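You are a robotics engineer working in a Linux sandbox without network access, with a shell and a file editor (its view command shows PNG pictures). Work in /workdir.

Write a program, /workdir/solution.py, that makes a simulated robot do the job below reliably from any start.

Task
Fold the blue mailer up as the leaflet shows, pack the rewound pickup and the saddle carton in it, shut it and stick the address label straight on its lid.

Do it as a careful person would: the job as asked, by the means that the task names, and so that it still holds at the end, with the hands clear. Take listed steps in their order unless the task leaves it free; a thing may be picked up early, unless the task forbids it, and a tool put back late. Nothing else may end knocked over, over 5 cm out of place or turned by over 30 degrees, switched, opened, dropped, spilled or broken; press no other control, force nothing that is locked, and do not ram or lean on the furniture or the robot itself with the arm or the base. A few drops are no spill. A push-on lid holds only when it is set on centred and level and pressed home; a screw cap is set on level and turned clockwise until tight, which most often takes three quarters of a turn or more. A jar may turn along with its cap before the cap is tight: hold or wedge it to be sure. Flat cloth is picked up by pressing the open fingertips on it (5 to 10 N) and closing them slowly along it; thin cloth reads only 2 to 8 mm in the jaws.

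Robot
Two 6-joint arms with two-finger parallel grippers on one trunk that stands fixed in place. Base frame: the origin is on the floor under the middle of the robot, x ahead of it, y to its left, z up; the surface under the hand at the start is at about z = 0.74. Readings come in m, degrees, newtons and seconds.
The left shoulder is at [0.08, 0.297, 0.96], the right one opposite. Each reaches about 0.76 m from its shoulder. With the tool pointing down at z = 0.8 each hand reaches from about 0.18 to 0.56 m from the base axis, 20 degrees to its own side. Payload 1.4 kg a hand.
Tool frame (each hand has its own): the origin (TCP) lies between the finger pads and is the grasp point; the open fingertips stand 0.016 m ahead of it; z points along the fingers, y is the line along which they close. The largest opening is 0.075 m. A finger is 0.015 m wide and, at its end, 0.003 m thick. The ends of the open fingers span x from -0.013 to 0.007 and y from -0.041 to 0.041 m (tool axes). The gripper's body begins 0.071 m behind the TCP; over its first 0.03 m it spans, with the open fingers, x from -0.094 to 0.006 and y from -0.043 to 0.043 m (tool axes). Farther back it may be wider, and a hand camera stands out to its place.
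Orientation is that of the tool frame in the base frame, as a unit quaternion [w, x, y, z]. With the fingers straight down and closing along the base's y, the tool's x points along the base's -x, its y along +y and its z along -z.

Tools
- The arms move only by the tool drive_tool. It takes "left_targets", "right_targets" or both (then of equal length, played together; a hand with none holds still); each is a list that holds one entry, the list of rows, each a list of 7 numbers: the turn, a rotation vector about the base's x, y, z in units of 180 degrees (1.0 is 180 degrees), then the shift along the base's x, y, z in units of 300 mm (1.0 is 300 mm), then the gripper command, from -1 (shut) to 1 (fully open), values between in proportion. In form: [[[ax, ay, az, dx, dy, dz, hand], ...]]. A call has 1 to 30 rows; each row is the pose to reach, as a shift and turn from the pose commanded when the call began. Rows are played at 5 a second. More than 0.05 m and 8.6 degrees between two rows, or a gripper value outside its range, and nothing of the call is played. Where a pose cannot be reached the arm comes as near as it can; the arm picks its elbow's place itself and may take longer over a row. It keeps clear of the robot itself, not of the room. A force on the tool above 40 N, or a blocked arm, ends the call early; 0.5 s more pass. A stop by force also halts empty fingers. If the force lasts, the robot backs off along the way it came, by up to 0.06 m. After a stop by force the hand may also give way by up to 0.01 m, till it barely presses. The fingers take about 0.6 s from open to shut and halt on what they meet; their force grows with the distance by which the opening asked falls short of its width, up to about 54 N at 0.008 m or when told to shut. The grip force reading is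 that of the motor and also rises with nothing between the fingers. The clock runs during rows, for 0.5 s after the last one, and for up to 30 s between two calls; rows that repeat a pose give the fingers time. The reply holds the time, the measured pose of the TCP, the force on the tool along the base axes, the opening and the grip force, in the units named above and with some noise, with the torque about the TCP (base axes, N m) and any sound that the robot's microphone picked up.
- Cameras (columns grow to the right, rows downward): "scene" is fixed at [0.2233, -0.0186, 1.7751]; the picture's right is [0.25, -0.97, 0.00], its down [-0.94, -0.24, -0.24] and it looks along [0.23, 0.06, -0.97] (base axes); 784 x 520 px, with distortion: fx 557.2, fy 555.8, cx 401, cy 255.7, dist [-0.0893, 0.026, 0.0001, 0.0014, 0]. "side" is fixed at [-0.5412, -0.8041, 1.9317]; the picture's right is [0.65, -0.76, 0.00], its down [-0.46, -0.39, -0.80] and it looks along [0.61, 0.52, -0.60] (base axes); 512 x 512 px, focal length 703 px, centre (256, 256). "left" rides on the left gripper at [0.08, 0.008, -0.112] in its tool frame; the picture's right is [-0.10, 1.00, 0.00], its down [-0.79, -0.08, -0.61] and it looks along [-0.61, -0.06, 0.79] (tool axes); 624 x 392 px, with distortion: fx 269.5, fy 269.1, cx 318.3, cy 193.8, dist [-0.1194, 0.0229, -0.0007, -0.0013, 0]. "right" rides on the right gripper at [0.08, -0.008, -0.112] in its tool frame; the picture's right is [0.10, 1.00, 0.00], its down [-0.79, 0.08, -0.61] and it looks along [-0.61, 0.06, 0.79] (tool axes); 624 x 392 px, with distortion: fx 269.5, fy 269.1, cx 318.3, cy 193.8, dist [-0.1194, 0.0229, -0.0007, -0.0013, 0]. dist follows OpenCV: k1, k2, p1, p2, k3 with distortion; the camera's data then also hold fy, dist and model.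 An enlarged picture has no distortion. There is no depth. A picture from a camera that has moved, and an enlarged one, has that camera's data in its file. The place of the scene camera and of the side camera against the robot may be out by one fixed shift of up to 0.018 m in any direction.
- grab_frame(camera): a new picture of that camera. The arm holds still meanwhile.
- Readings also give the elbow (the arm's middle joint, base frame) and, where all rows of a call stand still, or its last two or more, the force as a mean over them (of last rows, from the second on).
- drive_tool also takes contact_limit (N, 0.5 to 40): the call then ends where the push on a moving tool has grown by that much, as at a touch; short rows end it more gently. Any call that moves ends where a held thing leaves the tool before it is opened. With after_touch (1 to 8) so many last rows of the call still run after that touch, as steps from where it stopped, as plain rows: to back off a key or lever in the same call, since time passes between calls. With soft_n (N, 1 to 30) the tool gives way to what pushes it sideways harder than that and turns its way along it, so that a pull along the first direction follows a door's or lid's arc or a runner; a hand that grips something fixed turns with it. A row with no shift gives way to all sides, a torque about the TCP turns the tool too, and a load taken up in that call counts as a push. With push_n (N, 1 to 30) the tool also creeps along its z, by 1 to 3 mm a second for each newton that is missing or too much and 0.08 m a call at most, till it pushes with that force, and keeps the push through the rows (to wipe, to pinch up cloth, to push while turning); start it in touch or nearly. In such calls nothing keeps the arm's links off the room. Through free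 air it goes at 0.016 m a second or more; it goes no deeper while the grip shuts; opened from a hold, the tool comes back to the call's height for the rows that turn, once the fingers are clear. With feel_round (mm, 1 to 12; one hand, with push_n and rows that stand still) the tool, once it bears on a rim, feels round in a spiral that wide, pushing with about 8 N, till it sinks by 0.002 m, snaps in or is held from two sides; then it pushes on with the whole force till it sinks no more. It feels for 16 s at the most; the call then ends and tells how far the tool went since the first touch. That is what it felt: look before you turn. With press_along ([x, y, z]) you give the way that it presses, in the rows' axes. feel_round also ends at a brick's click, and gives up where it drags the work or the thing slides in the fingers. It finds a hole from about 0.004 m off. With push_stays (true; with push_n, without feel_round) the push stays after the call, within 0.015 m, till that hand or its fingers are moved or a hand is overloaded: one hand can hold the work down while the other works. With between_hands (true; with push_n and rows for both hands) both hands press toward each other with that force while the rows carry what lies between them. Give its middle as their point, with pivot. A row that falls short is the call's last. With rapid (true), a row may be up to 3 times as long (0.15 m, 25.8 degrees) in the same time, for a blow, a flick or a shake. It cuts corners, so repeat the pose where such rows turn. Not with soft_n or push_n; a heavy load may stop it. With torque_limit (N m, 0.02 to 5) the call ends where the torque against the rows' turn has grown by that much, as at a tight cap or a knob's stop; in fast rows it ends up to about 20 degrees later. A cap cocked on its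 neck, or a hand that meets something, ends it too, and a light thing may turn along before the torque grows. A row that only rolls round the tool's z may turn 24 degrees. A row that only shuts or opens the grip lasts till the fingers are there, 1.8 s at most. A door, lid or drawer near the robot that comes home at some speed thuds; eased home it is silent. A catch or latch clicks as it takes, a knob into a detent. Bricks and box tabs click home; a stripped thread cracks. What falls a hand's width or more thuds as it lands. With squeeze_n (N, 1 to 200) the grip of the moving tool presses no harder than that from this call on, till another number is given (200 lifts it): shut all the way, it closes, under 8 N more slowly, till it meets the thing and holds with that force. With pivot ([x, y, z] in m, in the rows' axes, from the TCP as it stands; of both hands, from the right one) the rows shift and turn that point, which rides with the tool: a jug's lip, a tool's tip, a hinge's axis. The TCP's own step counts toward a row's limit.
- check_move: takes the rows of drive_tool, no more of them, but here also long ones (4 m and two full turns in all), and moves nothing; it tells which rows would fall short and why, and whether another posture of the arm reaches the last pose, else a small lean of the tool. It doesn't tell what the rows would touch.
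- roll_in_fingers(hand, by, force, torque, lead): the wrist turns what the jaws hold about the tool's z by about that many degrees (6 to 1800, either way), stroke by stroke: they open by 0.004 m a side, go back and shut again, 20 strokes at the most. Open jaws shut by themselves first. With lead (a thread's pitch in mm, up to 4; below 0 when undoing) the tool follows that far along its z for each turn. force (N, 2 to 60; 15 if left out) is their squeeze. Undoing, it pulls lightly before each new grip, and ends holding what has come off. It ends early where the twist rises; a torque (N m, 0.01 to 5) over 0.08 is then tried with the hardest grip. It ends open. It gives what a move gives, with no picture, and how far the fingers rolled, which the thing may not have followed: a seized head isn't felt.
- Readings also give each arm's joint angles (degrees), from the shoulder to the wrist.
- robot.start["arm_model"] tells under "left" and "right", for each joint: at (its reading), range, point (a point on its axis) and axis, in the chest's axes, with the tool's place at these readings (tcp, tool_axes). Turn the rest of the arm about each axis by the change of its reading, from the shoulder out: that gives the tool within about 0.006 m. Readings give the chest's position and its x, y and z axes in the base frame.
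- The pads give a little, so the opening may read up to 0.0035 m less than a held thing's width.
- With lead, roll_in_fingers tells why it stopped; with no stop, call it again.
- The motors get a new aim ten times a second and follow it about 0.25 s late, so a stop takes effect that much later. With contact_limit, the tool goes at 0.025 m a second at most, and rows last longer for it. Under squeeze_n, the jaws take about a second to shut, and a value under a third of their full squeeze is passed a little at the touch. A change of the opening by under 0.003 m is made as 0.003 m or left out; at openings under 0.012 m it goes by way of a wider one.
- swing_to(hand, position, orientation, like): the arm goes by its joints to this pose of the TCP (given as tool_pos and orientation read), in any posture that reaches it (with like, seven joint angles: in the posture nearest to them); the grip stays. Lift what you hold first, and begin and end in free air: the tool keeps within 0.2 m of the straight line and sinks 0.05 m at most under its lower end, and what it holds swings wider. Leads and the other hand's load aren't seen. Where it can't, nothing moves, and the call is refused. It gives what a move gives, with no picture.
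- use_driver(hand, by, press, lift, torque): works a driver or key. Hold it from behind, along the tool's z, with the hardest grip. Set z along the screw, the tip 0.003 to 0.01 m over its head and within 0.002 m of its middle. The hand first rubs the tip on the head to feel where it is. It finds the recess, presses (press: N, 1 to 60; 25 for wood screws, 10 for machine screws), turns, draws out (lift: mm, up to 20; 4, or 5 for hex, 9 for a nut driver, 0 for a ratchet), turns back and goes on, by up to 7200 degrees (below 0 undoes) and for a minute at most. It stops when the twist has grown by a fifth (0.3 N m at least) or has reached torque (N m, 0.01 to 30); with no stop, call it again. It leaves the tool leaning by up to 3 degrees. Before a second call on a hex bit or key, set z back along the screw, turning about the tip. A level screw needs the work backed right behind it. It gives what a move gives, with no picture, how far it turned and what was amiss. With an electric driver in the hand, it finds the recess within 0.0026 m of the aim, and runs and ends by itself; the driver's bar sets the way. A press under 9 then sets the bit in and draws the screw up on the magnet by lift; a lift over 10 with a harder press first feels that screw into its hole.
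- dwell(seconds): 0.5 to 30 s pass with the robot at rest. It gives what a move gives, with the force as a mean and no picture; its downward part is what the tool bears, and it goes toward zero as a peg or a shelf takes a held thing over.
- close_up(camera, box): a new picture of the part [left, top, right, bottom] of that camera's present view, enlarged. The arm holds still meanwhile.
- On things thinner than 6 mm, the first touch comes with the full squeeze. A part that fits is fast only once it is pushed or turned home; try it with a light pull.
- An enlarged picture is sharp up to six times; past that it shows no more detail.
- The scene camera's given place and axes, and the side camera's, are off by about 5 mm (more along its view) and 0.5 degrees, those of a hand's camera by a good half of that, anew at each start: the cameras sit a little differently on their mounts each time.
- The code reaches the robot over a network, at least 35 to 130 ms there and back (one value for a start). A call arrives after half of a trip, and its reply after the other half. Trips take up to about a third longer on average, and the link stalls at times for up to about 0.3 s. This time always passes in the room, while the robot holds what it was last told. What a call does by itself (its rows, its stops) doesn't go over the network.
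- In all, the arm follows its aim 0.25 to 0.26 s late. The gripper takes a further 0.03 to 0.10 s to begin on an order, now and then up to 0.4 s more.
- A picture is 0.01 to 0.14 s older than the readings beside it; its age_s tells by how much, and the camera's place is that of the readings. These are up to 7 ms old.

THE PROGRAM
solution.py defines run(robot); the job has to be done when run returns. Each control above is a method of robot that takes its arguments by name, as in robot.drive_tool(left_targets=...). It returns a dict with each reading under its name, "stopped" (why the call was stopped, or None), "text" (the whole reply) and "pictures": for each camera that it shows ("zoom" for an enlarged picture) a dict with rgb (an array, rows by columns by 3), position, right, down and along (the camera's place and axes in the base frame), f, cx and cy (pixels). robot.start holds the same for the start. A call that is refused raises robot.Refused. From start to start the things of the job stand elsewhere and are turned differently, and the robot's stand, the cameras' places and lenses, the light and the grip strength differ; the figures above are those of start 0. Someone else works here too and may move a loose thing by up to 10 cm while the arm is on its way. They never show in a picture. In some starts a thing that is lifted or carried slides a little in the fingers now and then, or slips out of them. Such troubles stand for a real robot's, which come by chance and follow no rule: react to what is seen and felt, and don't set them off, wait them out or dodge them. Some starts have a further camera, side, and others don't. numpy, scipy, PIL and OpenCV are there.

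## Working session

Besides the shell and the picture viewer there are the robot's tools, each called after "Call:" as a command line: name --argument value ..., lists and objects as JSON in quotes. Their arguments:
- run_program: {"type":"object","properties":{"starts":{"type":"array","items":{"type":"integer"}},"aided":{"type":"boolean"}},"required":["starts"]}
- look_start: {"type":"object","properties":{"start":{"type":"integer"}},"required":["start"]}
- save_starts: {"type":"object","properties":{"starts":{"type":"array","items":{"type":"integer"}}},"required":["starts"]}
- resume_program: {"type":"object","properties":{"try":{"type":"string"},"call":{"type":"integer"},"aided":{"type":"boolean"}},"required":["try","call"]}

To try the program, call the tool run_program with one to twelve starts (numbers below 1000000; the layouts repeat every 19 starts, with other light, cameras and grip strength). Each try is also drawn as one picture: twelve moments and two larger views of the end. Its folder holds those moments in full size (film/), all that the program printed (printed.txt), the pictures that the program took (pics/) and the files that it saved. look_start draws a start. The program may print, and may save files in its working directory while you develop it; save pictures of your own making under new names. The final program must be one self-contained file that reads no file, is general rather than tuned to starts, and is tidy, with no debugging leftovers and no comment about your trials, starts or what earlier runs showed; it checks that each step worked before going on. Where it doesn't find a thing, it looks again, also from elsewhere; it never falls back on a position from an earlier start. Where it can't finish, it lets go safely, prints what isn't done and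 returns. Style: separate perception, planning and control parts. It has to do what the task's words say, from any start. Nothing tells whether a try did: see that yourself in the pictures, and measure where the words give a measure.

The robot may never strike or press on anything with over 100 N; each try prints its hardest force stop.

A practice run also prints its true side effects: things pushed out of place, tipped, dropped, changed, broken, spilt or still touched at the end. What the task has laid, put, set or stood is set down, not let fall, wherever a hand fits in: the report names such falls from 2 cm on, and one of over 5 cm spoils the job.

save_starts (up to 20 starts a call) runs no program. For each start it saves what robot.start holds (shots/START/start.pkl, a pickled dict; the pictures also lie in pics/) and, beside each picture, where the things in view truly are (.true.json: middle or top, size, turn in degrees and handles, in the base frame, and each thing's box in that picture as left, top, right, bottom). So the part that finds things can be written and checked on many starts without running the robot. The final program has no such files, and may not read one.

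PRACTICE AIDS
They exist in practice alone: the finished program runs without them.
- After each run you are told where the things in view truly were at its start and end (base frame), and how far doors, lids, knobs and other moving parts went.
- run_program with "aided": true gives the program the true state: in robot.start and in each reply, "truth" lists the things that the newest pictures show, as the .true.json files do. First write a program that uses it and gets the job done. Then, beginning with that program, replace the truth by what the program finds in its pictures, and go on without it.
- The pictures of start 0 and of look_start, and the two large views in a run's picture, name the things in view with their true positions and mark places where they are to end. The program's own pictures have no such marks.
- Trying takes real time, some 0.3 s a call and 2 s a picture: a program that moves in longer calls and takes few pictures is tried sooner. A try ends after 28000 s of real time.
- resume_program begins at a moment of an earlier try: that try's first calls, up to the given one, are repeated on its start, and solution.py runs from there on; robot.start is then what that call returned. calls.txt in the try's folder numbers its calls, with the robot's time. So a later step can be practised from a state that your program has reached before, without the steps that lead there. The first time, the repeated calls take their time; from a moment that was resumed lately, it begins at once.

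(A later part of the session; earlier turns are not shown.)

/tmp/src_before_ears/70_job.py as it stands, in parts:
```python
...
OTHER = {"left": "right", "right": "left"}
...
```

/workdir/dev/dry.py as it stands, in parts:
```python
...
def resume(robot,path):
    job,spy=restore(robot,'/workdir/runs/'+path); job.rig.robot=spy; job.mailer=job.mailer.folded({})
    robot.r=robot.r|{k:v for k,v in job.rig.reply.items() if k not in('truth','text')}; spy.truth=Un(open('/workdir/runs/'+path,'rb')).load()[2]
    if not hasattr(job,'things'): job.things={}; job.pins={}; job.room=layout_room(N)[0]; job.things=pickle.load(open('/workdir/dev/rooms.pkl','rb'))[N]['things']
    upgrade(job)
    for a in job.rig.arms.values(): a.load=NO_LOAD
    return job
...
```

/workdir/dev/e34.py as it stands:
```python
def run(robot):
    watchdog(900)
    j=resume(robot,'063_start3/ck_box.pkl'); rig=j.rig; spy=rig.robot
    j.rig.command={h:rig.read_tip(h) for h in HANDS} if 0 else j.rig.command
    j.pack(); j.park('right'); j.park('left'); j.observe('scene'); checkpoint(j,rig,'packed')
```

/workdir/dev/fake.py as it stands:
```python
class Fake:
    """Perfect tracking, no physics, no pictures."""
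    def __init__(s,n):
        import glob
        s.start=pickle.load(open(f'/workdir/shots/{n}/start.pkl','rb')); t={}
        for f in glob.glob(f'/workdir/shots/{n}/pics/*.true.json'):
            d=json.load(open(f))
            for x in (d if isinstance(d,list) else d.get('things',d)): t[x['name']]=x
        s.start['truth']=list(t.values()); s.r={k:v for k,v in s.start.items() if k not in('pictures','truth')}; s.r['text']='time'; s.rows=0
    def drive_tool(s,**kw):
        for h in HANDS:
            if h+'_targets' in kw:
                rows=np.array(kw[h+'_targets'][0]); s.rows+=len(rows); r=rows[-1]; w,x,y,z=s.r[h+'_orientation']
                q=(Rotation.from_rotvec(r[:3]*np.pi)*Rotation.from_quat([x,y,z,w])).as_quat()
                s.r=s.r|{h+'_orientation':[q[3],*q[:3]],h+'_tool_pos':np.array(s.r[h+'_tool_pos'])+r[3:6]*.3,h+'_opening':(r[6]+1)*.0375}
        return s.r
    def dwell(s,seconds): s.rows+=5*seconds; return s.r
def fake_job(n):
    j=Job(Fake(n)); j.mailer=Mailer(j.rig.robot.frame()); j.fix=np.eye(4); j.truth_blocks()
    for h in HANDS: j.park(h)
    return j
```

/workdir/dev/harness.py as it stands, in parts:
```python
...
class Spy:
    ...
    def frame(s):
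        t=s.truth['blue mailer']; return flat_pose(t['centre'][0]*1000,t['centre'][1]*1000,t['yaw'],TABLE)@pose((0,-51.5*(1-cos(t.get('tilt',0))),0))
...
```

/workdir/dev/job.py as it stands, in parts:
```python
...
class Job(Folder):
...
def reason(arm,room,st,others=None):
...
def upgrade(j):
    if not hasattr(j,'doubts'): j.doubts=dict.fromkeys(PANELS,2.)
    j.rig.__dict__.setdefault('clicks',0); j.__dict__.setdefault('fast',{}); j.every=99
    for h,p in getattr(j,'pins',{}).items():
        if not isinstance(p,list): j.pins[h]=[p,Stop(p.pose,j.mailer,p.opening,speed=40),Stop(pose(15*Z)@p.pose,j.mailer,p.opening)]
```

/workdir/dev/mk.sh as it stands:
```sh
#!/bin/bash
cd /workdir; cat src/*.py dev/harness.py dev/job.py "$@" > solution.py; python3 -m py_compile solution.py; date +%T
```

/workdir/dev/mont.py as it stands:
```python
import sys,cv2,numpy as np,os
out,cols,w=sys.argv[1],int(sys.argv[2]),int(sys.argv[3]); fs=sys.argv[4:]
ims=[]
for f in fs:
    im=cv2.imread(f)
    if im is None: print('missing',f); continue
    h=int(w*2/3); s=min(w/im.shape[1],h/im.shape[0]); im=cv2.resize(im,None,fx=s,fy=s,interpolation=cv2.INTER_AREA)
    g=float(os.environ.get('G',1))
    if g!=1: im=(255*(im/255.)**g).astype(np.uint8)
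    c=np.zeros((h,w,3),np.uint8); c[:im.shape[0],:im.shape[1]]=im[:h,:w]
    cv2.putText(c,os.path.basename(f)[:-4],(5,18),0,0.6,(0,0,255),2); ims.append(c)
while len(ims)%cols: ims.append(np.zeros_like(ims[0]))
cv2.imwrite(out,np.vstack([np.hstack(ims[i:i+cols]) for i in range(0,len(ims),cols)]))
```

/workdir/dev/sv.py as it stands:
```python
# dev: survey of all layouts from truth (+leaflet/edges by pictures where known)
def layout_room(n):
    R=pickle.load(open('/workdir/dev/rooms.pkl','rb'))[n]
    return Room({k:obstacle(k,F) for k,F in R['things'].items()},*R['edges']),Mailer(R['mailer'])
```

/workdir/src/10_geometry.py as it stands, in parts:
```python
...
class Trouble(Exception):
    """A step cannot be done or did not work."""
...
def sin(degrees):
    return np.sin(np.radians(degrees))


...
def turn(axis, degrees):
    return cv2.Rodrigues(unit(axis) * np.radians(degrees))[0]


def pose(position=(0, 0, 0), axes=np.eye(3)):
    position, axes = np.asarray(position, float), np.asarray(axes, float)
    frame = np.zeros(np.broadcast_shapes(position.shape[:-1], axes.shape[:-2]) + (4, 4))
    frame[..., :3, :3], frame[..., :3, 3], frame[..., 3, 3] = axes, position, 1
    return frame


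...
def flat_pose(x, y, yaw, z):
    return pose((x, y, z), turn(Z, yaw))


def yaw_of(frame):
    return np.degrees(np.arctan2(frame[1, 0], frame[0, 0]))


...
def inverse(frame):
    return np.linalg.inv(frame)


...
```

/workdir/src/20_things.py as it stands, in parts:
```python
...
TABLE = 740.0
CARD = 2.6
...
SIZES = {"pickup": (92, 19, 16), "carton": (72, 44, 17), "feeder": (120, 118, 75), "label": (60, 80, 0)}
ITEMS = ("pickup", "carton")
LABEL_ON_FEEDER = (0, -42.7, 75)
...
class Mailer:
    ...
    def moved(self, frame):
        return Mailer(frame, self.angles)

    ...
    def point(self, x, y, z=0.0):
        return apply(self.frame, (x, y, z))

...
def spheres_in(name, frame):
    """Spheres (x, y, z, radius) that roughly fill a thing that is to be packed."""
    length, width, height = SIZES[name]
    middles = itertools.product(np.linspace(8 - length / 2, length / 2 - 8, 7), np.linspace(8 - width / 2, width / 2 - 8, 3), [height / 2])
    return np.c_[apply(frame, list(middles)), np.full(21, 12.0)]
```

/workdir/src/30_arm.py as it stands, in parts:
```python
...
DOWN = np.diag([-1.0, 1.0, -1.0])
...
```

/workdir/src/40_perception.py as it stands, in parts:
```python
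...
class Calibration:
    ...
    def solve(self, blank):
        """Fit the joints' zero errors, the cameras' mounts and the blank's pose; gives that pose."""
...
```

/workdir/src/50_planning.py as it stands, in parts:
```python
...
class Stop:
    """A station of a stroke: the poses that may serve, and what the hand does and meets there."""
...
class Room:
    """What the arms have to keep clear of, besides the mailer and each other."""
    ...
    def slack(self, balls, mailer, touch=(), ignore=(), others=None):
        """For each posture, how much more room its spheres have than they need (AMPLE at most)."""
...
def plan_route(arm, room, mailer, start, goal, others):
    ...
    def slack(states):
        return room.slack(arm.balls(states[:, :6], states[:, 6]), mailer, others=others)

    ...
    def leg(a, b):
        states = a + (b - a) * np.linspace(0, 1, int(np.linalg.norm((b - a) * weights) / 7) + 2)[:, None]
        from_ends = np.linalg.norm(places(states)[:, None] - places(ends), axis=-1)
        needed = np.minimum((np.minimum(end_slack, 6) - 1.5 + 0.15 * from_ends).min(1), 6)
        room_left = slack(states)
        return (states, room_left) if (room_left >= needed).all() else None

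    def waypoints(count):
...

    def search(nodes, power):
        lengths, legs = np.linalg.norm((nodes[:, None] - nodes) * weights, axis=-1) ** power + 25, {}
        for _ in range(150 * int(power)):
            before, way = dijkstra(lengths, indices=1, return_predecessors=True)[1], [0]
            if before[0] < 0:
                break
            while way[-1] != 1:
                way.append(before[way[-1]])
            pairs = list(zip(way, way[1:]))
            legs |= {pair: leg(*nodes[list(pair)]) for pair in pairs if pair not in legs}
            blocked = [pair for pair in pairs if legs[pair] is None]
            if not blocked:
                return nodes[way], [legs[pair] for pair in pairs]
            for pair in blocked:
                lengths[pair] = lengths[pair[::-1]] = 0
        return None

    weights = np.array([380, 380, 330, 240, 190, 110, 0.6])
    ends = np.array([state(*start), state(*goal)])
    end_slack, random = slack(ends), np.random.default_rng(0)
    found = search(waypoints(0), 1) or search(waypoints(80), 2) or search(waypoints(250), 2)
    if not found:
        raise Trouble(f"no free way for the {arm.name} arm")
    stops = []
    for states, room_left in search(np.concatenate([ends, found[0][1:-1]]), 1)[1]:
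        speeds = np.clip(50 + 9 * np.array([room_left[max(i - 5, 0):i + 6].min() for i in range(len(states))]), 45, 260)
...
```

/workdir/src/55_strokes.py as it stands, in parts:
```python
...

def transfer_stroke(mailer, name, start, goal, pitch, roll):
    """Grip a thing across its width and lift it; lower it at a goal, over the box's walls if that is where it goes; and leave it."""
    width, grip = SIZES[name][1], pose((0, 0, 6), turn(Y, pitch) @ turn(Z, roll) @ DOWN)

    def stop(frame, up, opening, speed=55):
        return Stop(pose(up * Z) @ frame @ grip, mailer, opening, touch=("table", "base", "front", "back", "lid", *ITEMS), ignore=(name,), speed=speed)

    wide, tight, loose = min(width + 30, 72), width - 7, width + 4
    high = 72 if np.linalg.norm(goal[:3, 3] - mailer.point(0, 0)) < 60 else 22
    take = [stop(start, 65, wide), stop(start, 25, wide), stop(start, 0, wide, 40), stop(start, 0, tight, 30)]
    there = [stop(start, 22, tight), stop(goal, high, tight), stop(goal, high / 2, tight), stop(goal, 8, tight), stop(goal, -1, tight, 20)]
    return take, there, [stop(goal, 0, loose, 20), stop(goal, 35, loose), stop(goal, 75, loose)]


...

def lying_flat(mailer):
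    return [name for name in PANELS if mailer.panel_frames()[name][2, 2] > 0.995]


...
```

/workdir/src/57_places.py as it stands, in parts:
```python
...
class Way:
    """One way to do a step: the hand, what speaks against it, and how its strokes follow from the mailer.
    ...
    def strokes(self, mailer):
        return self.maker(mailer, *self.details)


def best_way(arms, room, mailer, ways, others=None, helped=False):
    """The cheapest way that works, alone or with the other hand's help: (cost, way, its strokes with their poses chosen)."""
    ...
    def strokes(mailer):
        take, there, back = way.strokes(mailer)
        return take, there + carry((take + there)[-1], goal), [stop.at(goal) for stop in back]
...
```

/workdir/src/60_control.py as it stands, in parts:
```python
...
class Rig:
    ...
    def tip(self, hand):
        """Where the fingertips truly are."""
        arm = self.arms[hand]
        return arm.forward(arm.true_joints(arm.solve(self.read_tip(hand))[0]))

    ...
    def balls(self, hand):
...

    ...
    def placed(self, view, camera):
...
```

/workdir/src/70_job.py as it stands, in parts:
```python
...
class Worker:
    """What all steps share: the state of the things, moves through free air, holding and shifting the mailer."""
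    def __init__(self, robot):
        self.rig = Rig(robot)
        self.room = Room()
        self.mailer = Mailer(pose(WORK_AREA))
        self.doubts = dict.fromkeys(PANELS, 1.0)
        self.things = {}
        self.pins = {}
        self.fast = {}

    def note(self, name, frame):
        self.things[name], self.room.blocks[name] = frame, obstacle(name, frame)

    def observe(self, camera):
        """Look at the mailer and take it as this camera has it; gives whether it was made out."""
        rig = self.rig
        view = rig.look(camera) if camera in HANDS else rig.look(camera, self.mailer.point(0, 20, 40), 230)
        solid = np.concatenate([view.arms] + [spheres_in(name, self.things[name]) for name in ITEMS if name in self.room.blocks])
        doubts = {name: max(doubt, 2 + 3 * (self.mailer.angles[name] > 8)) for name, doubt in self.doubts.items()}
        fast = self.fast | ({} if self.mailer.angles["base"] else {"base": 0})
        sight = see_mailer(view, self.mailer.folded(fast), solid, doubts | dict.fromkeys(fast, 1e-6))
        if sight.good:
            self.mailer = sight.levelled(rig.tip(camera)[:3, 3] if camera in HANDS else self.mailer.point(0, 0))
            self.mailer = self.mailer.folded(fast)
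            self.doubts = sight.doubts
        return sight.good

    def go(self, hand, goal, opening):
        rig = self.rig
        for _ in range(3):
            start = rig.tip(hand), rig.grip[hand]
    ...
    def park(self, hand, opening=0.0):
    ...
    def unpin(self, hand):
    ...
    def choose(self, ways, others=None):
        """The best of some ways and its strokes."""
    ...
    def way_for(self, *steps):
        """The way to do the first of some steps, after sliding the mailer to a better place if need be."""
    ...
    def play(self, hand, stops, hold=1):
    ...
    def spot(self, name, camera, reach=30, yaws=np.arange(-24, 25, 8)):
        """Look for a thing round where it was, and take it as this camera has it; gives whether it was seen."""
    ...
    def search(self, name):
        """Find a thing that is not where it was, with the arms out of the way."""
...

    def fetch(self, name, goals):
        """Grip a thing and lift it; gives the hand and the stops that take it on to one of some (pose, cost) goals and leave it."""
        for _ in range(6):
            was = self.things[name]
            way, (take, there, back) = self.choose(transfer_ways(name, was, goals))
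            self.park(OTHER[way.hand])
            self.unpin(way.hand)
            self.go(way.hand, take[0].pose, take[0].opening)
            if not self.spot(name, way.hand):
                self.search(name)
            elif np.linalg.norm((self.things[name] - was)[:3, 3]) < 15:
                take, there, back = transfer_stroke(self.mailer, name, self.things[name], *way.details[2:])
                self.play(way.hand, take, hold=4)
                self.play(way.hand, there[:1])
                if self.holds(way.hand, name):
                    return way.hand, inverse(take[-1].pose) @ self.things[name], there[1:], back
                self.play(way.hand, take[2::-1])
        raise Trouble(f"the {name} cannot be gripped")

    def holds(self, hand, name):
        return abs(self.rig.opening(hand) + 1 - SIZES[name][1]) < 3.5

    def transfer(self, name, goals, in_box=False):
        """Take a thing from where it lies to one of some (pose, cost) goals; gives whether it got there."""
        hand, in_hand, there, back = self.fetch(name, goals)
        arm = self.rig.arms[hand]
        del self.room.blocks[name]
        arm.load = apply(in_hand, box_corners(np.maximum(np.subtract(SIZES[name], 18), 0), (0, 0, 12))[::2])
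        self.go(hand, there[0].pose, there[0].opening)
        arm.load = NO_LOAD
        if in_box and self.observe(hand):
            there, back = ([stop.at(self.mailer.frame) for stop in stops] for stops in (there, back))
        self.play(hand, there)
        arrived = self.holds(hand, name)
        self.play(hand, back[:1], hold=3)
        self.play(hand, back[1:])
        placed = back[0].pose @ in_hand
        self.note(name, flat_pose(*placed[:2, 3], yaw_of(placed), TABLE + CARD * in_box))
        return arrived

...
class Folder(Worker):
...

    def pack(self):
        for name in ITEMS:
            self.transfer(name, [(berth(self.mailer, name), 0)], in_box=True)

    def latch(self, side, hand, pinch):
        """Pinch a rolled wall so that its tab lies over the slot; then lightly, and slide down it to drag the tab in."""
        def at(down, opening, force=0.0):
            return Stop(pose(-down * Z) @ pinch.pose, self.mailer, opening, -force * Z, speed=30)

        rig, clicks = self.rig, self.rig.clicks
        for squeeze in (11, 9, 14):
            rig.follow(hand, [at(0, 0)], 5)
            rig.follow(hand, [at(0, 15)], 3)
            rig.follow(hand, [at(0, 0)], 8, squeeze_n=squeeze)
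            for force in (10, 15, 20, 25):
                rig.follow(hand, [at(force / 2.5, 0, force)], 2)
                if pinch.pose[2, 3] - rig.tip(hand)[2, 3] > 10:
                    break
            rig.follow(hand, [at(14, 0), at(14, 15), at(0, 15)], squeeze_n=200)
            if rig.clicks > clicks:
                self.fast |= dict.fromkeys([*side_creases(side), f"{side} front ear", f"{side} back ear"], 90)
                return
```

```bash
cd /workdir; python3 - <<'E'
p='src/55_strokes.py'; s=open(p).read()
a=s.index("def transfer_stroke"); b=s.index("def lying_flat")
s=s[:a]+'''def thing_stop(mailer, name, frame, pitch, roll, up, opening, speed=55):
    """The fingers across a thing's width, or some way above that."""
    grip = pose((0, 0, 6), turn(Y, pitch) @ turn(Z, roll) @ DOWN)
    return Stop(pose(up * Z) @ frame @ grip, mailer, min(SIZES[name][1] + opening, 72), speed=speed,
                touch=("table", "base", "front", "back", "lid", "tuck", *ITEMS), ignore=(name,))


def set_down_stroke(mailer, name, goal, pitch, roll):
    """Lower a thing at a goal, from over the box's walls if that is where it goes, and leave it."""
    stop = functools.partial(thing_stop, mailer, name, goal, pitch, roll)
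    high = 72 if np.linalg.norm(goal[:3, 3] - mailer.point(0, 0)) < 60 else 22
    return [], [stop(high, -7), stop(high / 2, -7), stop(8, -7), stop(-1, -7, 20)], [stop(0, 4, 20), stop(35, 4), stop(75, 4)]


def transfer_stroke(mailer, name, start, goal, pitch, roll):
    """Grip a thing and lift it; set it down at a goal; and leave it."""
    stop = functools.partial(thing_stop, mailer, name, start, pitch, roll)
    _, there, back = set_down_stroke(mailer, name, goal, pitch, roll)
    return [stop(65, 30), stop(25, 30), stop(0, 30, 40), stop(0, -7, 30)], [stop(22, -7)] + there, back


def transfer_ways(name, start, goals):
    """Ways to take a thing to one of some (pose, cost) goals."""
    return [Way(hand, cost + abs(pitch) / 30, transfer_stroke, name, start, goal @ pose(axes=turn(Z, flip)), pitch, roll)
            for hand in HANDS for goal, cost in goals for flip in (0, 180) for roll in (0, 180) for pitch in (0, 16, -16)]


def berths(mailer, name):
    """Where a thing is set down in the box, as (pose, cost): the pickup at the back, tilted for the hand to clear the lid."""
    if name == "pickup":
        return [(mailer.frame @ pose((0, 34, CARD + 9.5 * sin(tilt)), turn(X, tilt)), tilt / 15 - 1.2) for tilt in (18, 25)]
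    return [(mailer.frame @ pose((0, -4, CARD)), 0)]


def packing_ways(mailer, name, hand):
    return [Way(hand, cost + abs(pitch) / 10, set_down_stroke, name, goal, pitch, roll)
            for goal, cost in berths(mailer, name) for roll in (0, 180) for pitch in (0, 16, -16)]


'''+s[b:]
open(p,'w').write(s)
p='src/70_job.py'; s=open(p).read()
a=s.index("    def pack(self"); b=s.index("    def latch")
s=s[:a]+'''    def pack(self):
        steps = [functools.partial(packing_ways, name=name, hand="left") for name in ITEMS]
        for i, name in enumerate(ITEMS):
            self.way_for(*steps[i:])
            self.transfer(name, berths(self.mailer, name), in_box=True)

'''+s[b:]
open(p,'w').write(s)
E
dev/mk.sh dev/e34.py; timeout 500 python3 dev/dry.py 3 2>&1 | tail -30
```

```text
00:38:03
way left transfer_stroke['pickup',16,180] 0s 16@-96c-96 29@-124c173
moved pickup True -> [470.9 -23.9] 96
cost inf
l ['carton', -16, 0] 7 1=tuck:-9b200 2=tuck:-35b200 3=tuck:-37b200 4=tuck:-37b200 5=tuck:-10b200
l ['carton', 0, 0] 7 0=j3:-90 1=j3:-90 2=j3:1 3=j3:3 4=j3:3 5=j3:-90 6=j3:-90
slide to [ 300. -100.] -80 from [437.1 -27.2] -84
way left strokes[] 0s 22@-176c179 22@-174c-180 22@-173c-179 22@-172c-177 22@-171c-176
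l ['carton', -16, 0] 12 7=tuck:-13b200 8=tuck:-15b200 9=tuck:-15b200
l ['carton', 0, 0] 12 0=j3:-90 1=j3:-90 2=j3:-90 3=j3:-90 4=j3:-90
l ['carton', 0, 180] 12 0=j5:-41 1=j5:-41 2=j5:-41 3=j5:-41 4=j5:-41
l ['carton', -16, 0] 12 5=j5:-43 6=j5:-43 7=j5:-43 8=j5:-43 9=j5:-43 10=j5:-43 11=j5:-43
l ['carton', 16, 180] 12 0=j5:-90 1=j5:-90 2=j5:-90 3=j5:-90 4=j5:-90 7=tuck:-13b200 8=tuck:-15b200
r ['carton', -16, 180] 12 0=j5:-90 1=j5:-90 2=j5:-90 3=j5:-90 4=j5:-90 7=lw:-14b200 8=lw:-23b200
r ['carton', 16, 0] 12 0=j3:-90 1=j3:-90 2=j3:-90 3=j3:-90 4=j3:-90 7=lw:-14b200 8=lw:-23b200
r ['carton', 0, 0] 12 0=j3:-90 1=j3:-90 2=j3:-90 3=j3:-90 4=j3:-90 6=tuck:-28b200 7=tuck:-38b200
Traceback (most recent call last):
  File "/workdir/dev/dry.py", line 21, in <module>
    f=Fake(N); run(f); print('sim s',f.rows/5)
               ~~~^^^
  File "<string>", line 2217, in run
  File "<string>", line 2029, in pack
  File "<string>", line 2131, in transfer
  File "<string>", line 1976, in transfer
  File "<string>", line 1956, in fetch
  File "<string>", line 2123, in choose
  File "<string>", line 1867, in choose
Trouble: no way to reach the card
```

```bash
cd /workdir; python3 - <<'E'
p='src/55_strokes.py'; s=open(p).read()
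a=s.index("def transfer_stroke"); b=s.index("def berths")
s=s[:a]+'''def pick_stroke(mailer, name, start, pitch, roll):
    stop = functools.partial(thing_stop, mailer, name, start, pitch, roll)
    return [stop(55, 30), stop(25, 30), stop(0, 30, 40), stop(0, -7, 30)], [stop(22, -7)], []


def pick_ways(name, start):
    return [Way(hand, abs(pitch) / 30, pick_stroke, name, start, pitch, roll) for hand in HANDS for roll in (0, 180) for pitch in (0, 14, -14, 26, -26)]


def set_down_ways(picks, goals):
    """Ways to set a thing down at one of some (pose, cost) goals, as it is held after one of some picks."""
    return [Way(pick.hand, pick.cost + cost, set_down_stroke, pick.details[0], goal @ pose(axes=turn(Z, flip)), *pick.details[2:])
            for pick in picks for goal, cost in goals for flip in (0, 180)]


'''+s[b:]
a=s.index("def packing_ways"); b=s.index("def lying_flat")
s=s[:a]+s[b:]
open(p,'w').write(s)

p='src/70_job.py'; s=open(p).read()
a=s.index("    def fetch(self"); b=s.index("    def holds(")
s=s[:a]+'''    def picks(self, name):
        """The ways in which a thing can be picked up where it lies."""
        ways = pick_ways(name, self.things[name])
        costs = [best_way(self.rig.arms, self.room, self.mailer, [way])[0] for way in ways]
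        return [Way(way.hand, cost, way.maker, *way.details) for way, cost in zip(ways, costs) if np.isfinite(cost)]

    def fetch(self, name, goals):
        """Grip a thing and lift it; gives the way to set it down at one of some (pose, cost) goals, and its pose in the hand."""
        for _ in range(6):
            was, way = self.things[name], self.choose(set_down_ways(self.picks(name), goals))[0]
            hand, grip = way.hand, way.details[2:]
            above = pick_stroke(self.mailer, name, was, *grip)[0][0]
            self.park(OTHER[hand])
            self.unpin(hand)
            self.go(hand, above.pose, above.opening)
            if not self.spot(name, hand):
                self.search(name)
            elif np.linalg.norm((self.things[name] - was)[:3, 3]) < 15:
                take, lift, _ = pick_stroke(self.mailer, name, self.things[name], *grip)
                self.play(hand, take, hold=4)
                self.play(hand, lift)
                if self.holds(hand, name):
                    return way, inverse(take[-1].pose) @ self.things[name]
                self.play(hand, take[::-1])
        raise Trouble(f"the {name} cannot be gripped")

'''+s[b:]
s=s.replace('''        hand, in_hand, there, back = self.fetch(name, goals)
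        arm = self.rig.arms[hand]
''','''        way, in_hand = self.fetch(name, goals)
        hand, arm, (_, there, back) = way.hand, self.rig.arms[way.hand], way.strokes(self.mailer)
''')
a=s.index("    def pack(self"); b=s.index("    def latch")
s=s[:a]+'''    def pack(self):
        def step(name):
            picks = self.picks(name)
            return lambda mailer: set_down_ways(picks, berths(mailer, name))

        for i, name in enumerate(ITEMS):
            self.way_for(*map(step, ITEMS[i:]))
            self.transfer(name, berths(self.mailer, name), in_box=True)

'''+s[b:]
open(p,'w').write(s)
E
dev/mk.sh dev/e34.py; timeout 500 python3 dev/dry.py 3 2>&1 | tail -30
```

```text
00:38:33
way left set_down_stroke['pickup',14,180] 0s 28@-121c174
moved pickup True -> [470.9 -23.9] 96
cost inf
l ['carton', -14, 0] 7 1=tuck:-11b200 2=tuck:-36b200 3=tuck:-37b200 4=tuck:-37b200 5=tuck:-12b200
l ['carton', -26, 0] 7 1=tuck:-6b200 2=tuck:-33b200 3=tuck:-38b200 4=tuck:-38b200 5=tuck:-7b200
Traceback (most recent call last):
  File "/workdir/dev/dry.py", line 21, in <module>
    f=Fake(N); run(f); print('sim s',f.rows/5)
               ~~~^^^
  File "<string>", line 2224, in run
  File "<string>", line 2035, in pack
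  File "<string>", line 2162, in way_for
  File "<string>", line 1878, in way_for
Trouble: no place for the mailer where the card can be reached
```

```bash
cd /workdir; cat > dev/t1.py <<'E'
def run(robot):
    j=resume(robot,'063_start3/ck_box.pkl'); rig=j.rig; room=Room()
    for pitch,tilt,Yc in ((0,0,-4),(14,0,-4),(-14,0,-4),(26,0,-4),(0,8,2),(-14,8,2),(14,8,2)):
      print('pitch',pitch,'tilt',tilt)
      for yaw in (-60,-75,-90,-105):
        o=[]
        for x in (280,340,400):
          for y in (100,0,-100,-160):
            m=j.mailer.moved(flat_pose(x,y,yaw,TABLE)); g=m.frame@pose((0,Yc,CARD+22*sin(tilt)),turn(X,tilt))
            c=best_way(rig.arms,room,m,[Way('left',0,set_down_stroke,'carton',g@pose(axes=turn(Z,f)),pitch,0) for f in (0,180)])[0]; o.append(f'{c:4.1f}' if c<99 else '   .')
          o.append('|')
        print(yaw,*o)
E
dev/mk.sh dev/t1.py; timeout 500 python3 dev/dry.py 3 2>&1 | tail -40
```

```text
00:38:47
pitch 0 tilt 0
-60  4.7  4.7  4.7    . |    .  4.7    .    . |    .  4.7    .    . |
-75    .  5.0  4.7    . |    .    .    .    . |    .    .    .    . |
-90    .    .    .    . |    .    .    .    . |    .    .    .    . |
-105    .    .    .    . |    .    .    .    . |    .    .    .    . |
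pitch 14 tilt 0
-60    .    .    .    . |    .    .    .    . |    .    .    .    . |
-75    .    .    .    . |    .    .    .    . |    .    .    .    . |
-90    .    .    .    . |    .    .    .    . |    .    .    .    . |
-105    .    .    .    . |    .    .    .    . |    .    .    .    . |
pitch -14 tilt 0
-60    .  1.0  1.0  1.0 |    .    .  1.0    . |    .    .  3.0    . |
-75    .    .    .  3.2 |    .    .    .    . |    .    .    .    . |
-90    .    .    .    . |    .    .    .    . |    .    .    .    . |
-105    .    .    .    . |    .    .    .    . |    .    .    .    . |
pitch 26 tilt 0
-60    .    .    .    . |    .    .    .    . |    .    .    .    . |
-75    .    .    .    . |    .    .    .    . |    .    .    .    . |
-90    .    .    .    . |    .    .    .    . |    .    .    .    . |
-105    .    .    .    . |    .    .    .    . |    .    .    .    . |
pitch 0 tilt 8
-60  1.3  1.3  1.3    . |  1.3  1.3    .    . |  1.3  1.3    .    . |
-75  1.3  1.3  1.3    . |  1.3  1.3    .    . |  1.5  1.3    .    . |
-90  1.9  1.3  1.3    . |    .  1.4  1.3    . |    .    .    .    . |
-105    .    .  1.5    . |    .    .    .    . |    .    .    .    . |
pitch -14 tilt 8
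-60  1.1  1.1  1.1  1.1 |  1.1  1.1  1.1    . |  1.3  1.1  1.1    . |
-75  1.9  1.1  1.1  1.1 |    .  1.2  1.1  1.2 |    .    .  1.1    . |
-90    .    .  1.2  1.1 |    .    .    .  2.0 |    .    .    .    . |
-105    .    .    .    . |    .    .    .    . |    .    .    .    . |
pitch 14 tilt 8
-60    .    .    .    . |    .    .    .    . |    .    .    .    . |
-75    .    .    .    . |    .    .    .    . |    .    .    .    . |
-90    .    .    .    . |    .    .    .    . |    .    .    .    . |
-105    .    .    .    . |    .    .    .    . |    .    .    .    . |
sim s 0.0
```

```bash
cd /workdir; python3 - <<'E'
p='src/55_strokes.py'; s=open(p).read()
a=s.index("def berths"); b=s.index("def lying_flat")
s=s[:a]+'''def berths(mailer, name):
    """Where a thing is set down in the box, as (pose, cost); tilted a little for the hand to clear the lid."""
    rows = {"carton": ((19, 14), (19, 20)), "pickup": ((-15, 4), (-13, 8))}[name]
    return [(mailer.frame @ pose((0, y, CARD + SIZES[name][1] / 2 * sin(tilt)), turn(X, tilt)), i / 2) for i, (y, tilt) in enumerate(rows)]


'''+s[b:]
open(p,'w').write(s)
p='src/20_things.py'; s=open(p).read()
s=s.replace('ITEMS = ("pickup", "carton")','ITEMS = ("carton", "pickup")')
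open(p,'w').write(s)
E
cat > dev/t1.py <<'E'
def run(robot):
    j=resume(robot,'063_start3/ck_box.pkl'); rig=j.rig; room=Room()
    for name,pitch in itertools.product(ITEMS,(0,-14)):
      print(name,pitch)
      for yaw in (-60,-75,-90,-105):
        o=[]
        for x in (280,340,400):
          for y in (100,0,-100,-160):
            m=j.mailer.moved(flat_pose(x,y,yaw,TABLE))
            c=best_way(rig.arms,room,m,[Way('left',k,set_down_stroke,name,g@pose(axes=turn(Z,f)),pitch,0) for g,k in berths(m,name) for f in (0,180)])[0]; o.append(f'{c:4.1f}' if c<99 else '   .')
          o.append('|')
        print(yaw,*o)
E
dev/mk.sh dev/t1.py; timeout 500 python3 dev/dry.py 3 2>&1 | tail -40; dev/mk.sh dev/e34.py; timeout 500 python3 dev/dry.py 3 2>&1 | tail -30
```

```text
00:39:19
carton 0
-60    .    .    .    . |    .    .    .    . |    .    .    .    . |
-75    .    .    .    . |    .    .    .    . |    .    .    .    . |
-90    .    .    .    . |    .    .    .    . |    .    .    .    . |
-105    .    .    .    . |    .    .    .    . |    .    .    .    . |
carton -14
-60  1.5  1.5  1.5  1.5 |  0.9  0.9  0.9    . |  0.9  0.9  0.9    . |
-75  0.9  0.9  0.9  0.9 |  0.9  0.9  0.9  0.9 |  0.9  0.9  0.9    . |
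-90  0.9  0.9  0.9  0.9 |  0.9  0.9  0.9  0.9 |  1.1  0.9  0.9  1.2 |
-105  1.3  0.9  0.9  0.9 |    .  1.0  0.9  0.9 |    .  2.4  1.0  0.9 |
pickup 0
-60  0.7  0.7  0.7    . |  0.7  0.7    .    . |  0.7  0.7    .    . |
-75  0.7  0.7  0.7    . |  0.7  0.7    .    . |  0.7  0.7    .    . |
-90  0.8  0.7  0.7    . |    .  0.7  0.7    . |    .  3.3    .    . |
-105    .    .  0.8    . |    .    .    .    . |    .    .    .    . |
pickup -14
-60  1.7  1.7  1.7  1.7 |  0.8  0.8  0.8    . |  0.8  0.8  0.8    . |
-75  0.9  0.8  0.8  0.8 |    .  0.8  0.8  0.9 |    .  1.2  0.8    . |
-90    .  2.8  0.8  0.8 |    .    .  2.3  1.0 |    .    .    .    . |
-105    .    .    .    . |    .    .    .    . |    .    .    .    . |
sim s 0.0
00:39:22
way left set_down_stroke['carton',-14,0] 0s 24@-126c175
moved carton True -> [456.  -25.3] -84
cost inf
l ['pickup', 14, 180] 7 4=carton:-6b2
l ['pickup', 26, 180] 7 4=carton:-6b2
Traceback (most recent call last):
  File "/workdir/dev/dry.py", line 21, in <module>
    f=Fake(N); run(f); print('sim s',f.rows/5)
               ~~~^^^
  File "<string>", line 2223, in run
  File "<string>", line 2034, in pack
  File "<string>", line 2161, in way_for
  File "<string>", line 1877, in way_for
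Trouble: no place for the mailer where the card can be reached
```

```bash
cd /workdir; python3 - <<'E'
p='src/55_strokes.py'; s=open(p).read()
s=s.replace('((19, 14), (19, 20))','((19, 17), (19, 23))').replace('"lid", "tuck", *ITEMS)','"lid", "tuck")')
open(p,'w').write(s)
p='src/70_job.py'; s=open(p).read()
s=s.replace('''        self.fast = {}
''','''        self.fast = {}
        self.packed = {}
''',1)
s=s.replace('''[spheres_in(name, self.things[name]) for name in ITEMS if name in self.room.blocks])''','''[spheres_in(name, self.mailer.frame @ berth) for name, berth in self.packed.items()])''')
s=s.replace('''        self.note(name, flat_pose(*placed[:2, 3], yaw_of(placed), TABLE + CARD * in_box))
''','''        self.note(name, flat_pose(*placed[:2, 3], yaw_of(placed), TABLE))
        if in_box:
            self.packed[name] = inverse(self.mailer.frame) @ self.things[name]
            del self.room.blocks[name]
''')
open(p,'w').write(s)
p='dev/job.py'; s=open(p).read()
s=s.replace("j.__dict__.setdefault('fast',{});","j.__dict__.setdefault('fast',{}); j.__dict__.setdefault('packed',{});")
open(p,'w').write(s)
E
dev/mk.sh dev/e34.py; timeout 500 python3 dev/dry.py 3 2>&1 | tail -30
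```

```text
00:39:43
way left set_down_stroke['carton',-14,0] 0s 22@-130c176
Traceback (most recent call last):
  File "/workdir/dev/dry.py", line 21, in <module>
    f=Fake(N); run(f); print('sim s',f.rows/5)
               ~~~^^^
  File "<string>", line 2227, in run
  File "<string>", line 2039, in pack
  File "<string>", line 2141, in transfer
  File "<string>", line 1984, in transfer
  File "<string>", line 1802, in go
  File "<string>", line 990, in plan_route
Trouble: no free way for the left arm
```

```bash
cd /workdir; cat > dev/t1.py <<'E'
def run(robot):
    j=resume(robot,'063_start3/ck_box.pkl'); rig=j.rig
    g=Worker.go
    def go(s,h,goal,o):
        arm=rig.arms[h]
        for T in (rig.tip(h),goal):
            st=Stop(T,j.mailer,o); q,js=arm.solve(T); print(T[:3,3],np.degrees(q),js,j.room.slack(arm.balls(q[None],o),j.mailer),reason(arm,j.room,st))
        g(s,h,goal,o)
    Job.go=go
    j.pack()
E
dev/mk.sh dev/t1.py; timeout 500 python3 dev/dry.py 3 2>&1 | head -12
```

```text
00:40:00
way left set_down_stroke['carton',-14,0] 0s 22@-130c176
[ 326.5  395.7 1021.9] [-17.9  -5.   96.   70.7  95.6  11.5] 17.323670656602 [13.1] turn
[560.  122.5 801. ] [19.6 65.5 40.4 60.9 94.7 19.1] 14.613307737637871 [13.1] turn
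[560.  122.5 768. ] [19.6 66.8 45.3 54.7 94.7 19.1] 19.522142297590413 [4.9] turn
[454.2 -25.5 831.9] [ 44.2  44.   75.8  38.5  93.5 -43. ] 49.46157742521728 [-1.2] turn
Traceback (most recent call last):
  File "/workdir/dev/dry.py", line 21, in <module>
    f=Fake(N); run(f); print('sim s',f.rows/5)
               ~~~^^^
  File "<string>", line 2232, in run
  File "<string>", line 2039, in pack
  File "<string>", line 2141, in transfer
```

```bash
cd /workdir; python3 - <<'E'
p='src/50_planning.py'; s=open(p).read()
s=s.replace('''        room_left = slack(states)
        return (states, room_left) if (room_left >= needed).all() else None
''','''        room_left = slack(states)
        return states, room_left, None if (room_left >= needed).all() else states[np.argmin(room_left - needed)]
''')
a=s.index("    def search(nodes"); b=s.index("    weights = np.array([380")
s=s[:a]+'''    def search(nodes, power):
        """Try the shortest way through some nodes; drop its blocked legs, shun others that pass near them, and try again."""
        squares, legs = (((nodes[:, None] - nodes) * weights) ** 2).sum(-1) + 1e-6, {}
        lengths = squares ** (power / 2) + 25
        for _ in range(150 * power):
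            before, way = dijkstra(lengths, indices=1, return_predecessors=True)[1], [0]
            if before[0] < 0:
                break
            while way[-1] != 1:
                way.append(before[way[-1]])
            pairs = list(zip(way, way[1:]))
            legs |= {pair: leg(*nodes[list(pair)]) for pair in pairs if pair not in legs}
            blocked = [pair for pair in pairs if legs[pair][2] is not None]
            if not blocked:
                return nodes[way], [legs[pair][:2] for pair in pairs]
            for pair in blocked:
                off = (((nodes - legs[pair][2]) * weights) ** 2).sum(1)
                toward = off[:, None] - off + squares
                share = np.clip(toward / squares / 2, 0, 1)
                lengths *= 1 + 0.6 * (off[:, None] + share * (share * squares - toward) < 30 ** 2)
                lengths[pair] = lengths[pair[::-1]] = 0
        return None

'''+s[b:]
open(p,'w').write(s)
E
dev/mk.sh dev/e34.py; time timeout 500 python3 dev/dry.py 3 2>&1 | tail -30
```

```text
00:40:28
way left set_down_stroke['carton',-14,0] 0s 22@-130c176
moved carton True -> [456.  -25.3] -84
cost inf
l ['pickup', 14, 180] 7 4=front:-4b60
l ['pickup', 26, 180] 7 4=front:-5b60
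slide to [440. -40.] -70 from [437.1 -27.2] -84
way left strokes[] 0s 22@-176c179 22@-168c-174 22@-161c-166
way left set_down_stroke['pickup',14,180] 0s 15@-164c179
moved pickup True -> [425.9 -45.1] 110
sim s 42.2
real	0m2.716s
user	0m3.054s
sys	0m0.099s
```

Call:
resume_program --try "063_start3" --call 231 --aided true

```text
start 3: the program crashed; ended at 635 s after 3 calls; force stops 0; side effects: none; picture: runs/064_start3/film.png
truly, at the start (base frame, m): blue mailer middle [0.355, -0.138, 0.741], turned -66.0 degrees; rewound pickup middle [0.29, 0.15, 0.748], turned 126.0 degrees; blue mailer inside top [0.358, -0.136, 0.743], turned -66.0 degrees; saddle carton middle [0.476, 0.147, 0.748], turned 41.0 degrees; address label middle [0.341, -0.446, 0.815], turned -94.0 degrees; blue mailer right front ear middle [0.325, -0.263, 0.741], turned to -0.0 degrees (shut 90.0, open 0.0); blue mailer front wall middle [0.282, -0.171, 0.741], turned to 0.0 degrees (shut 90.0, open 0.0); blue mailer right outer wall middle [0.401, -0.24, 0.741], turned to -0.0 degrees (shut 90.0, open 0.0); blue mailer right wall top middle [0.414, -0.27, 0.741], turned to -0.0 degrees (shut 90.0, open 0.0); blue mailer right inner wall middle [0.427, -0.298, 0.741], turned to -0.0 degrees (shut 90.0, open 0.0); label feeder middle [0.383, -0.45, 0.777], turned -94.0 degrees; blue mailer right back ear middle [0.469, -0.198, 0.741], turned to 0.0 degrees (shut 90.0, open 0.0); blue mailer left front ear middle [0.241, -0.077, 0.741], turned to -0.0 degrees (shut 90.0, open 0.0); blue mailer back wall middle [0.428, -0.104, 0.741], turned to -0.0 degrees (shut 90.0, open 0.0); blue mailer left outer wall middle [0.309, -0.035, 0.741], turned to -0.0 degrees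 (shut 90.0, open 0.0); blue mailer left wall top middle [0.295, -0.006, 0.741], turned to -0.0 degrees (shut 90.0, open 0.0)
truly, at the end (base frame, m): blue mailer middle [0.435, -0.025, 0.741], turned -84.0 degrees; rewound pickup middle [0.571, 0.193, 0.748], turned 179.0 degrees; blue mailer inside top [0.439, -0.025, 0.743], turned -84.0 degrees; saddle carton middle [0.467, 0.1, 0.748], turned 0.0 degrees; address label middle [0.341, -0.446, 0.815], turned -94.0 degrees; blue mailer left lid wing middle [0.478, 0.073, 0.85], turned to 0.0 degrees (shut 90.0, open 0.0); blue mailer left wall top middle [0.427, 0.055, 0.8], turned to 87.6 degrees (shut 90.0, open 0.0); blue mailer left outer wall middle [0.426, 0.058, 0.771], turned to 89.5 degrees (shut 90.0, open 0.0); blue mailer left inner wall middle [0.427, 0.051, 0.772], turned to 91.7 degrees (shut 90.0, open 0.0); blue mailer back wall middle [0.486, -0.02, 0.771], turned to 89.5 degrees (shut 90.0, open 0.0); blue mailer lid middle [0.487, -0.02, 0.849], turned to 0.1 degrees (shut 90.0, open 0.0); blue mailer tuck flap middle [0.488, -0.02, 0.925], turned to 0.1 degrees (shut 90.0, open 0.0); blue mailer front wall middle [0.383, -0.03, 0.77], turned to 89.1 degrees (shut 90.0, open 0.0); blue mailer right lid wing middle [0.497, -0.112, 0.85], turned to -0.3 degrees (shut 90.0, open 0.0); blue mailer right inner wall middle [0.443, -0.101, 0.773], turned to 99.5 degrees (shut 90.0, open 0.0); blue mailer right wall top middle [0.443, -0.105, 0.8], turned to 79.7 degrees (shut 90.0, open 0.0)
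truly, parts that move: blue mailer right front ear turns from 90 (shut) to 0 (open) degrees: -0 at the start, -0 to 90.2 on the way, 89.4 at the end; blue mailer front wall turns from 90 (shut) to 0 (open) degrees: 0 at the start, 0 to 89.3 on the way, 89.1 at the end; blue mailer right outer wall turns from 90 (shut) to 0 (open) degrees: -0 at the start, -0 to 90.5 on the way, 89.6 at the end; blue mailer right wall top turns from 90 (shut) to 0 (open) degrees: -0 at the start, -0 to 98.7 on the way, 79.7 at the end; blue mailer right inner wall turns from 90 (shut) to 0 (open) degrees: -0 at the start, -0 to 111.9 on the way, 99.5 at the end; blue mailer right back ear turns from 90 (shut) to 0 (open) degrees: 0 at the start, 0 to 90.2 on the way, 89.4 at the end; blue mailer left front ear turns from 90 (shut) to 0 (open) degrees: -0 at the start, -0 to 89.4 on the way, 89.4 at the end; blue mailer back wall turns from 90 (shut) to 0 (open) degrees: -0 at the start, -0 to 89.5 on the way, 89.5 at the end
way left set_down_stroke['carton',-14,0] 0s 22@-130c176
  !![232] None ["left hand out of reach, approached as far as the arm can: row 15 (row 15: the arm can't take that pose from this posture; short by 0.032 m and 2.0 degrees)"]
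[234] spot carton left True [505.5 109.7] 1 d [-54.5 -12.8] true [473, 101, 748] 0 t0
Traceback (most recent call last):
  File "solution.py", line 2233, in run
    j.pack(); j.park('right'); j.park('left'); j.observe('scene'); checkpoint(j,rig,'packed')
    ~~~~~~^^
  File "solution.py", line 2045, in pack
    self.transfer(name, berths(self.mailer, name), in_box=True)
    ~~~~~~~~~~~~~^^^^^^^^^^^^^^^^^^^^^^^^^^^^^^^^^^^^^^^^^^^^^^
  File "solution.py", line 2147, in transfer
    ok=Worker.transfer(s,name,goals,**k); b=s.things[name]; print('moved',name,ok,'->',b[:2,3],round(yaw_of(b))); checkpoint(s,s.rig,str(s.rig.robot.n)); return ok
  File "solution.py", line 1986, in transfer
    way, in_hand = self.fetch(name, goals)
                   ~~~~~~~~~~^^^^^^^^^^^^^
  File "solution.py", line 1964, in fetch
    was, way = self.things[name], self.choose(set_down_ways(self.picks(name), goals))[0]
                                  ~~~~~~~~~~~^^^^^^^^^^^^^^^^^^^^^^^^^^^^^^^^^^^^^^^^
  File "solution.py", line 2139, in choose
    try: way,st=Worker.choose(s,ways,others)
                ~~~~~~~~~~~~~^^^^^^^^^^^^^^^
  File "solution.py", line 1870, in choose
    raise Trouble("no way to reach the card")
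<run_path>.Trouble: no way to reach the card
```

```bash
cd /workdir; ls runs/064*/pics runs/064*/film; G=0.8 python3 dev/mont.py /tmp/m.png 2 624 runs/064*/pics/*.png $(ls runs/064*/film/* | tail -1)
```

```text
runs/064_start3/film:
00_504s.png
01_504s.png
02_531s.png
03_531s.png
04_564s.png
05_564s.png
06_595s.png
07_595s.png
08_630s.png
09_630s.png
10_635s.png
11_635s.png

runs/064_start3/pics:
282_zoom.json
282_zoom.png
285_left.json
285_left.png
```

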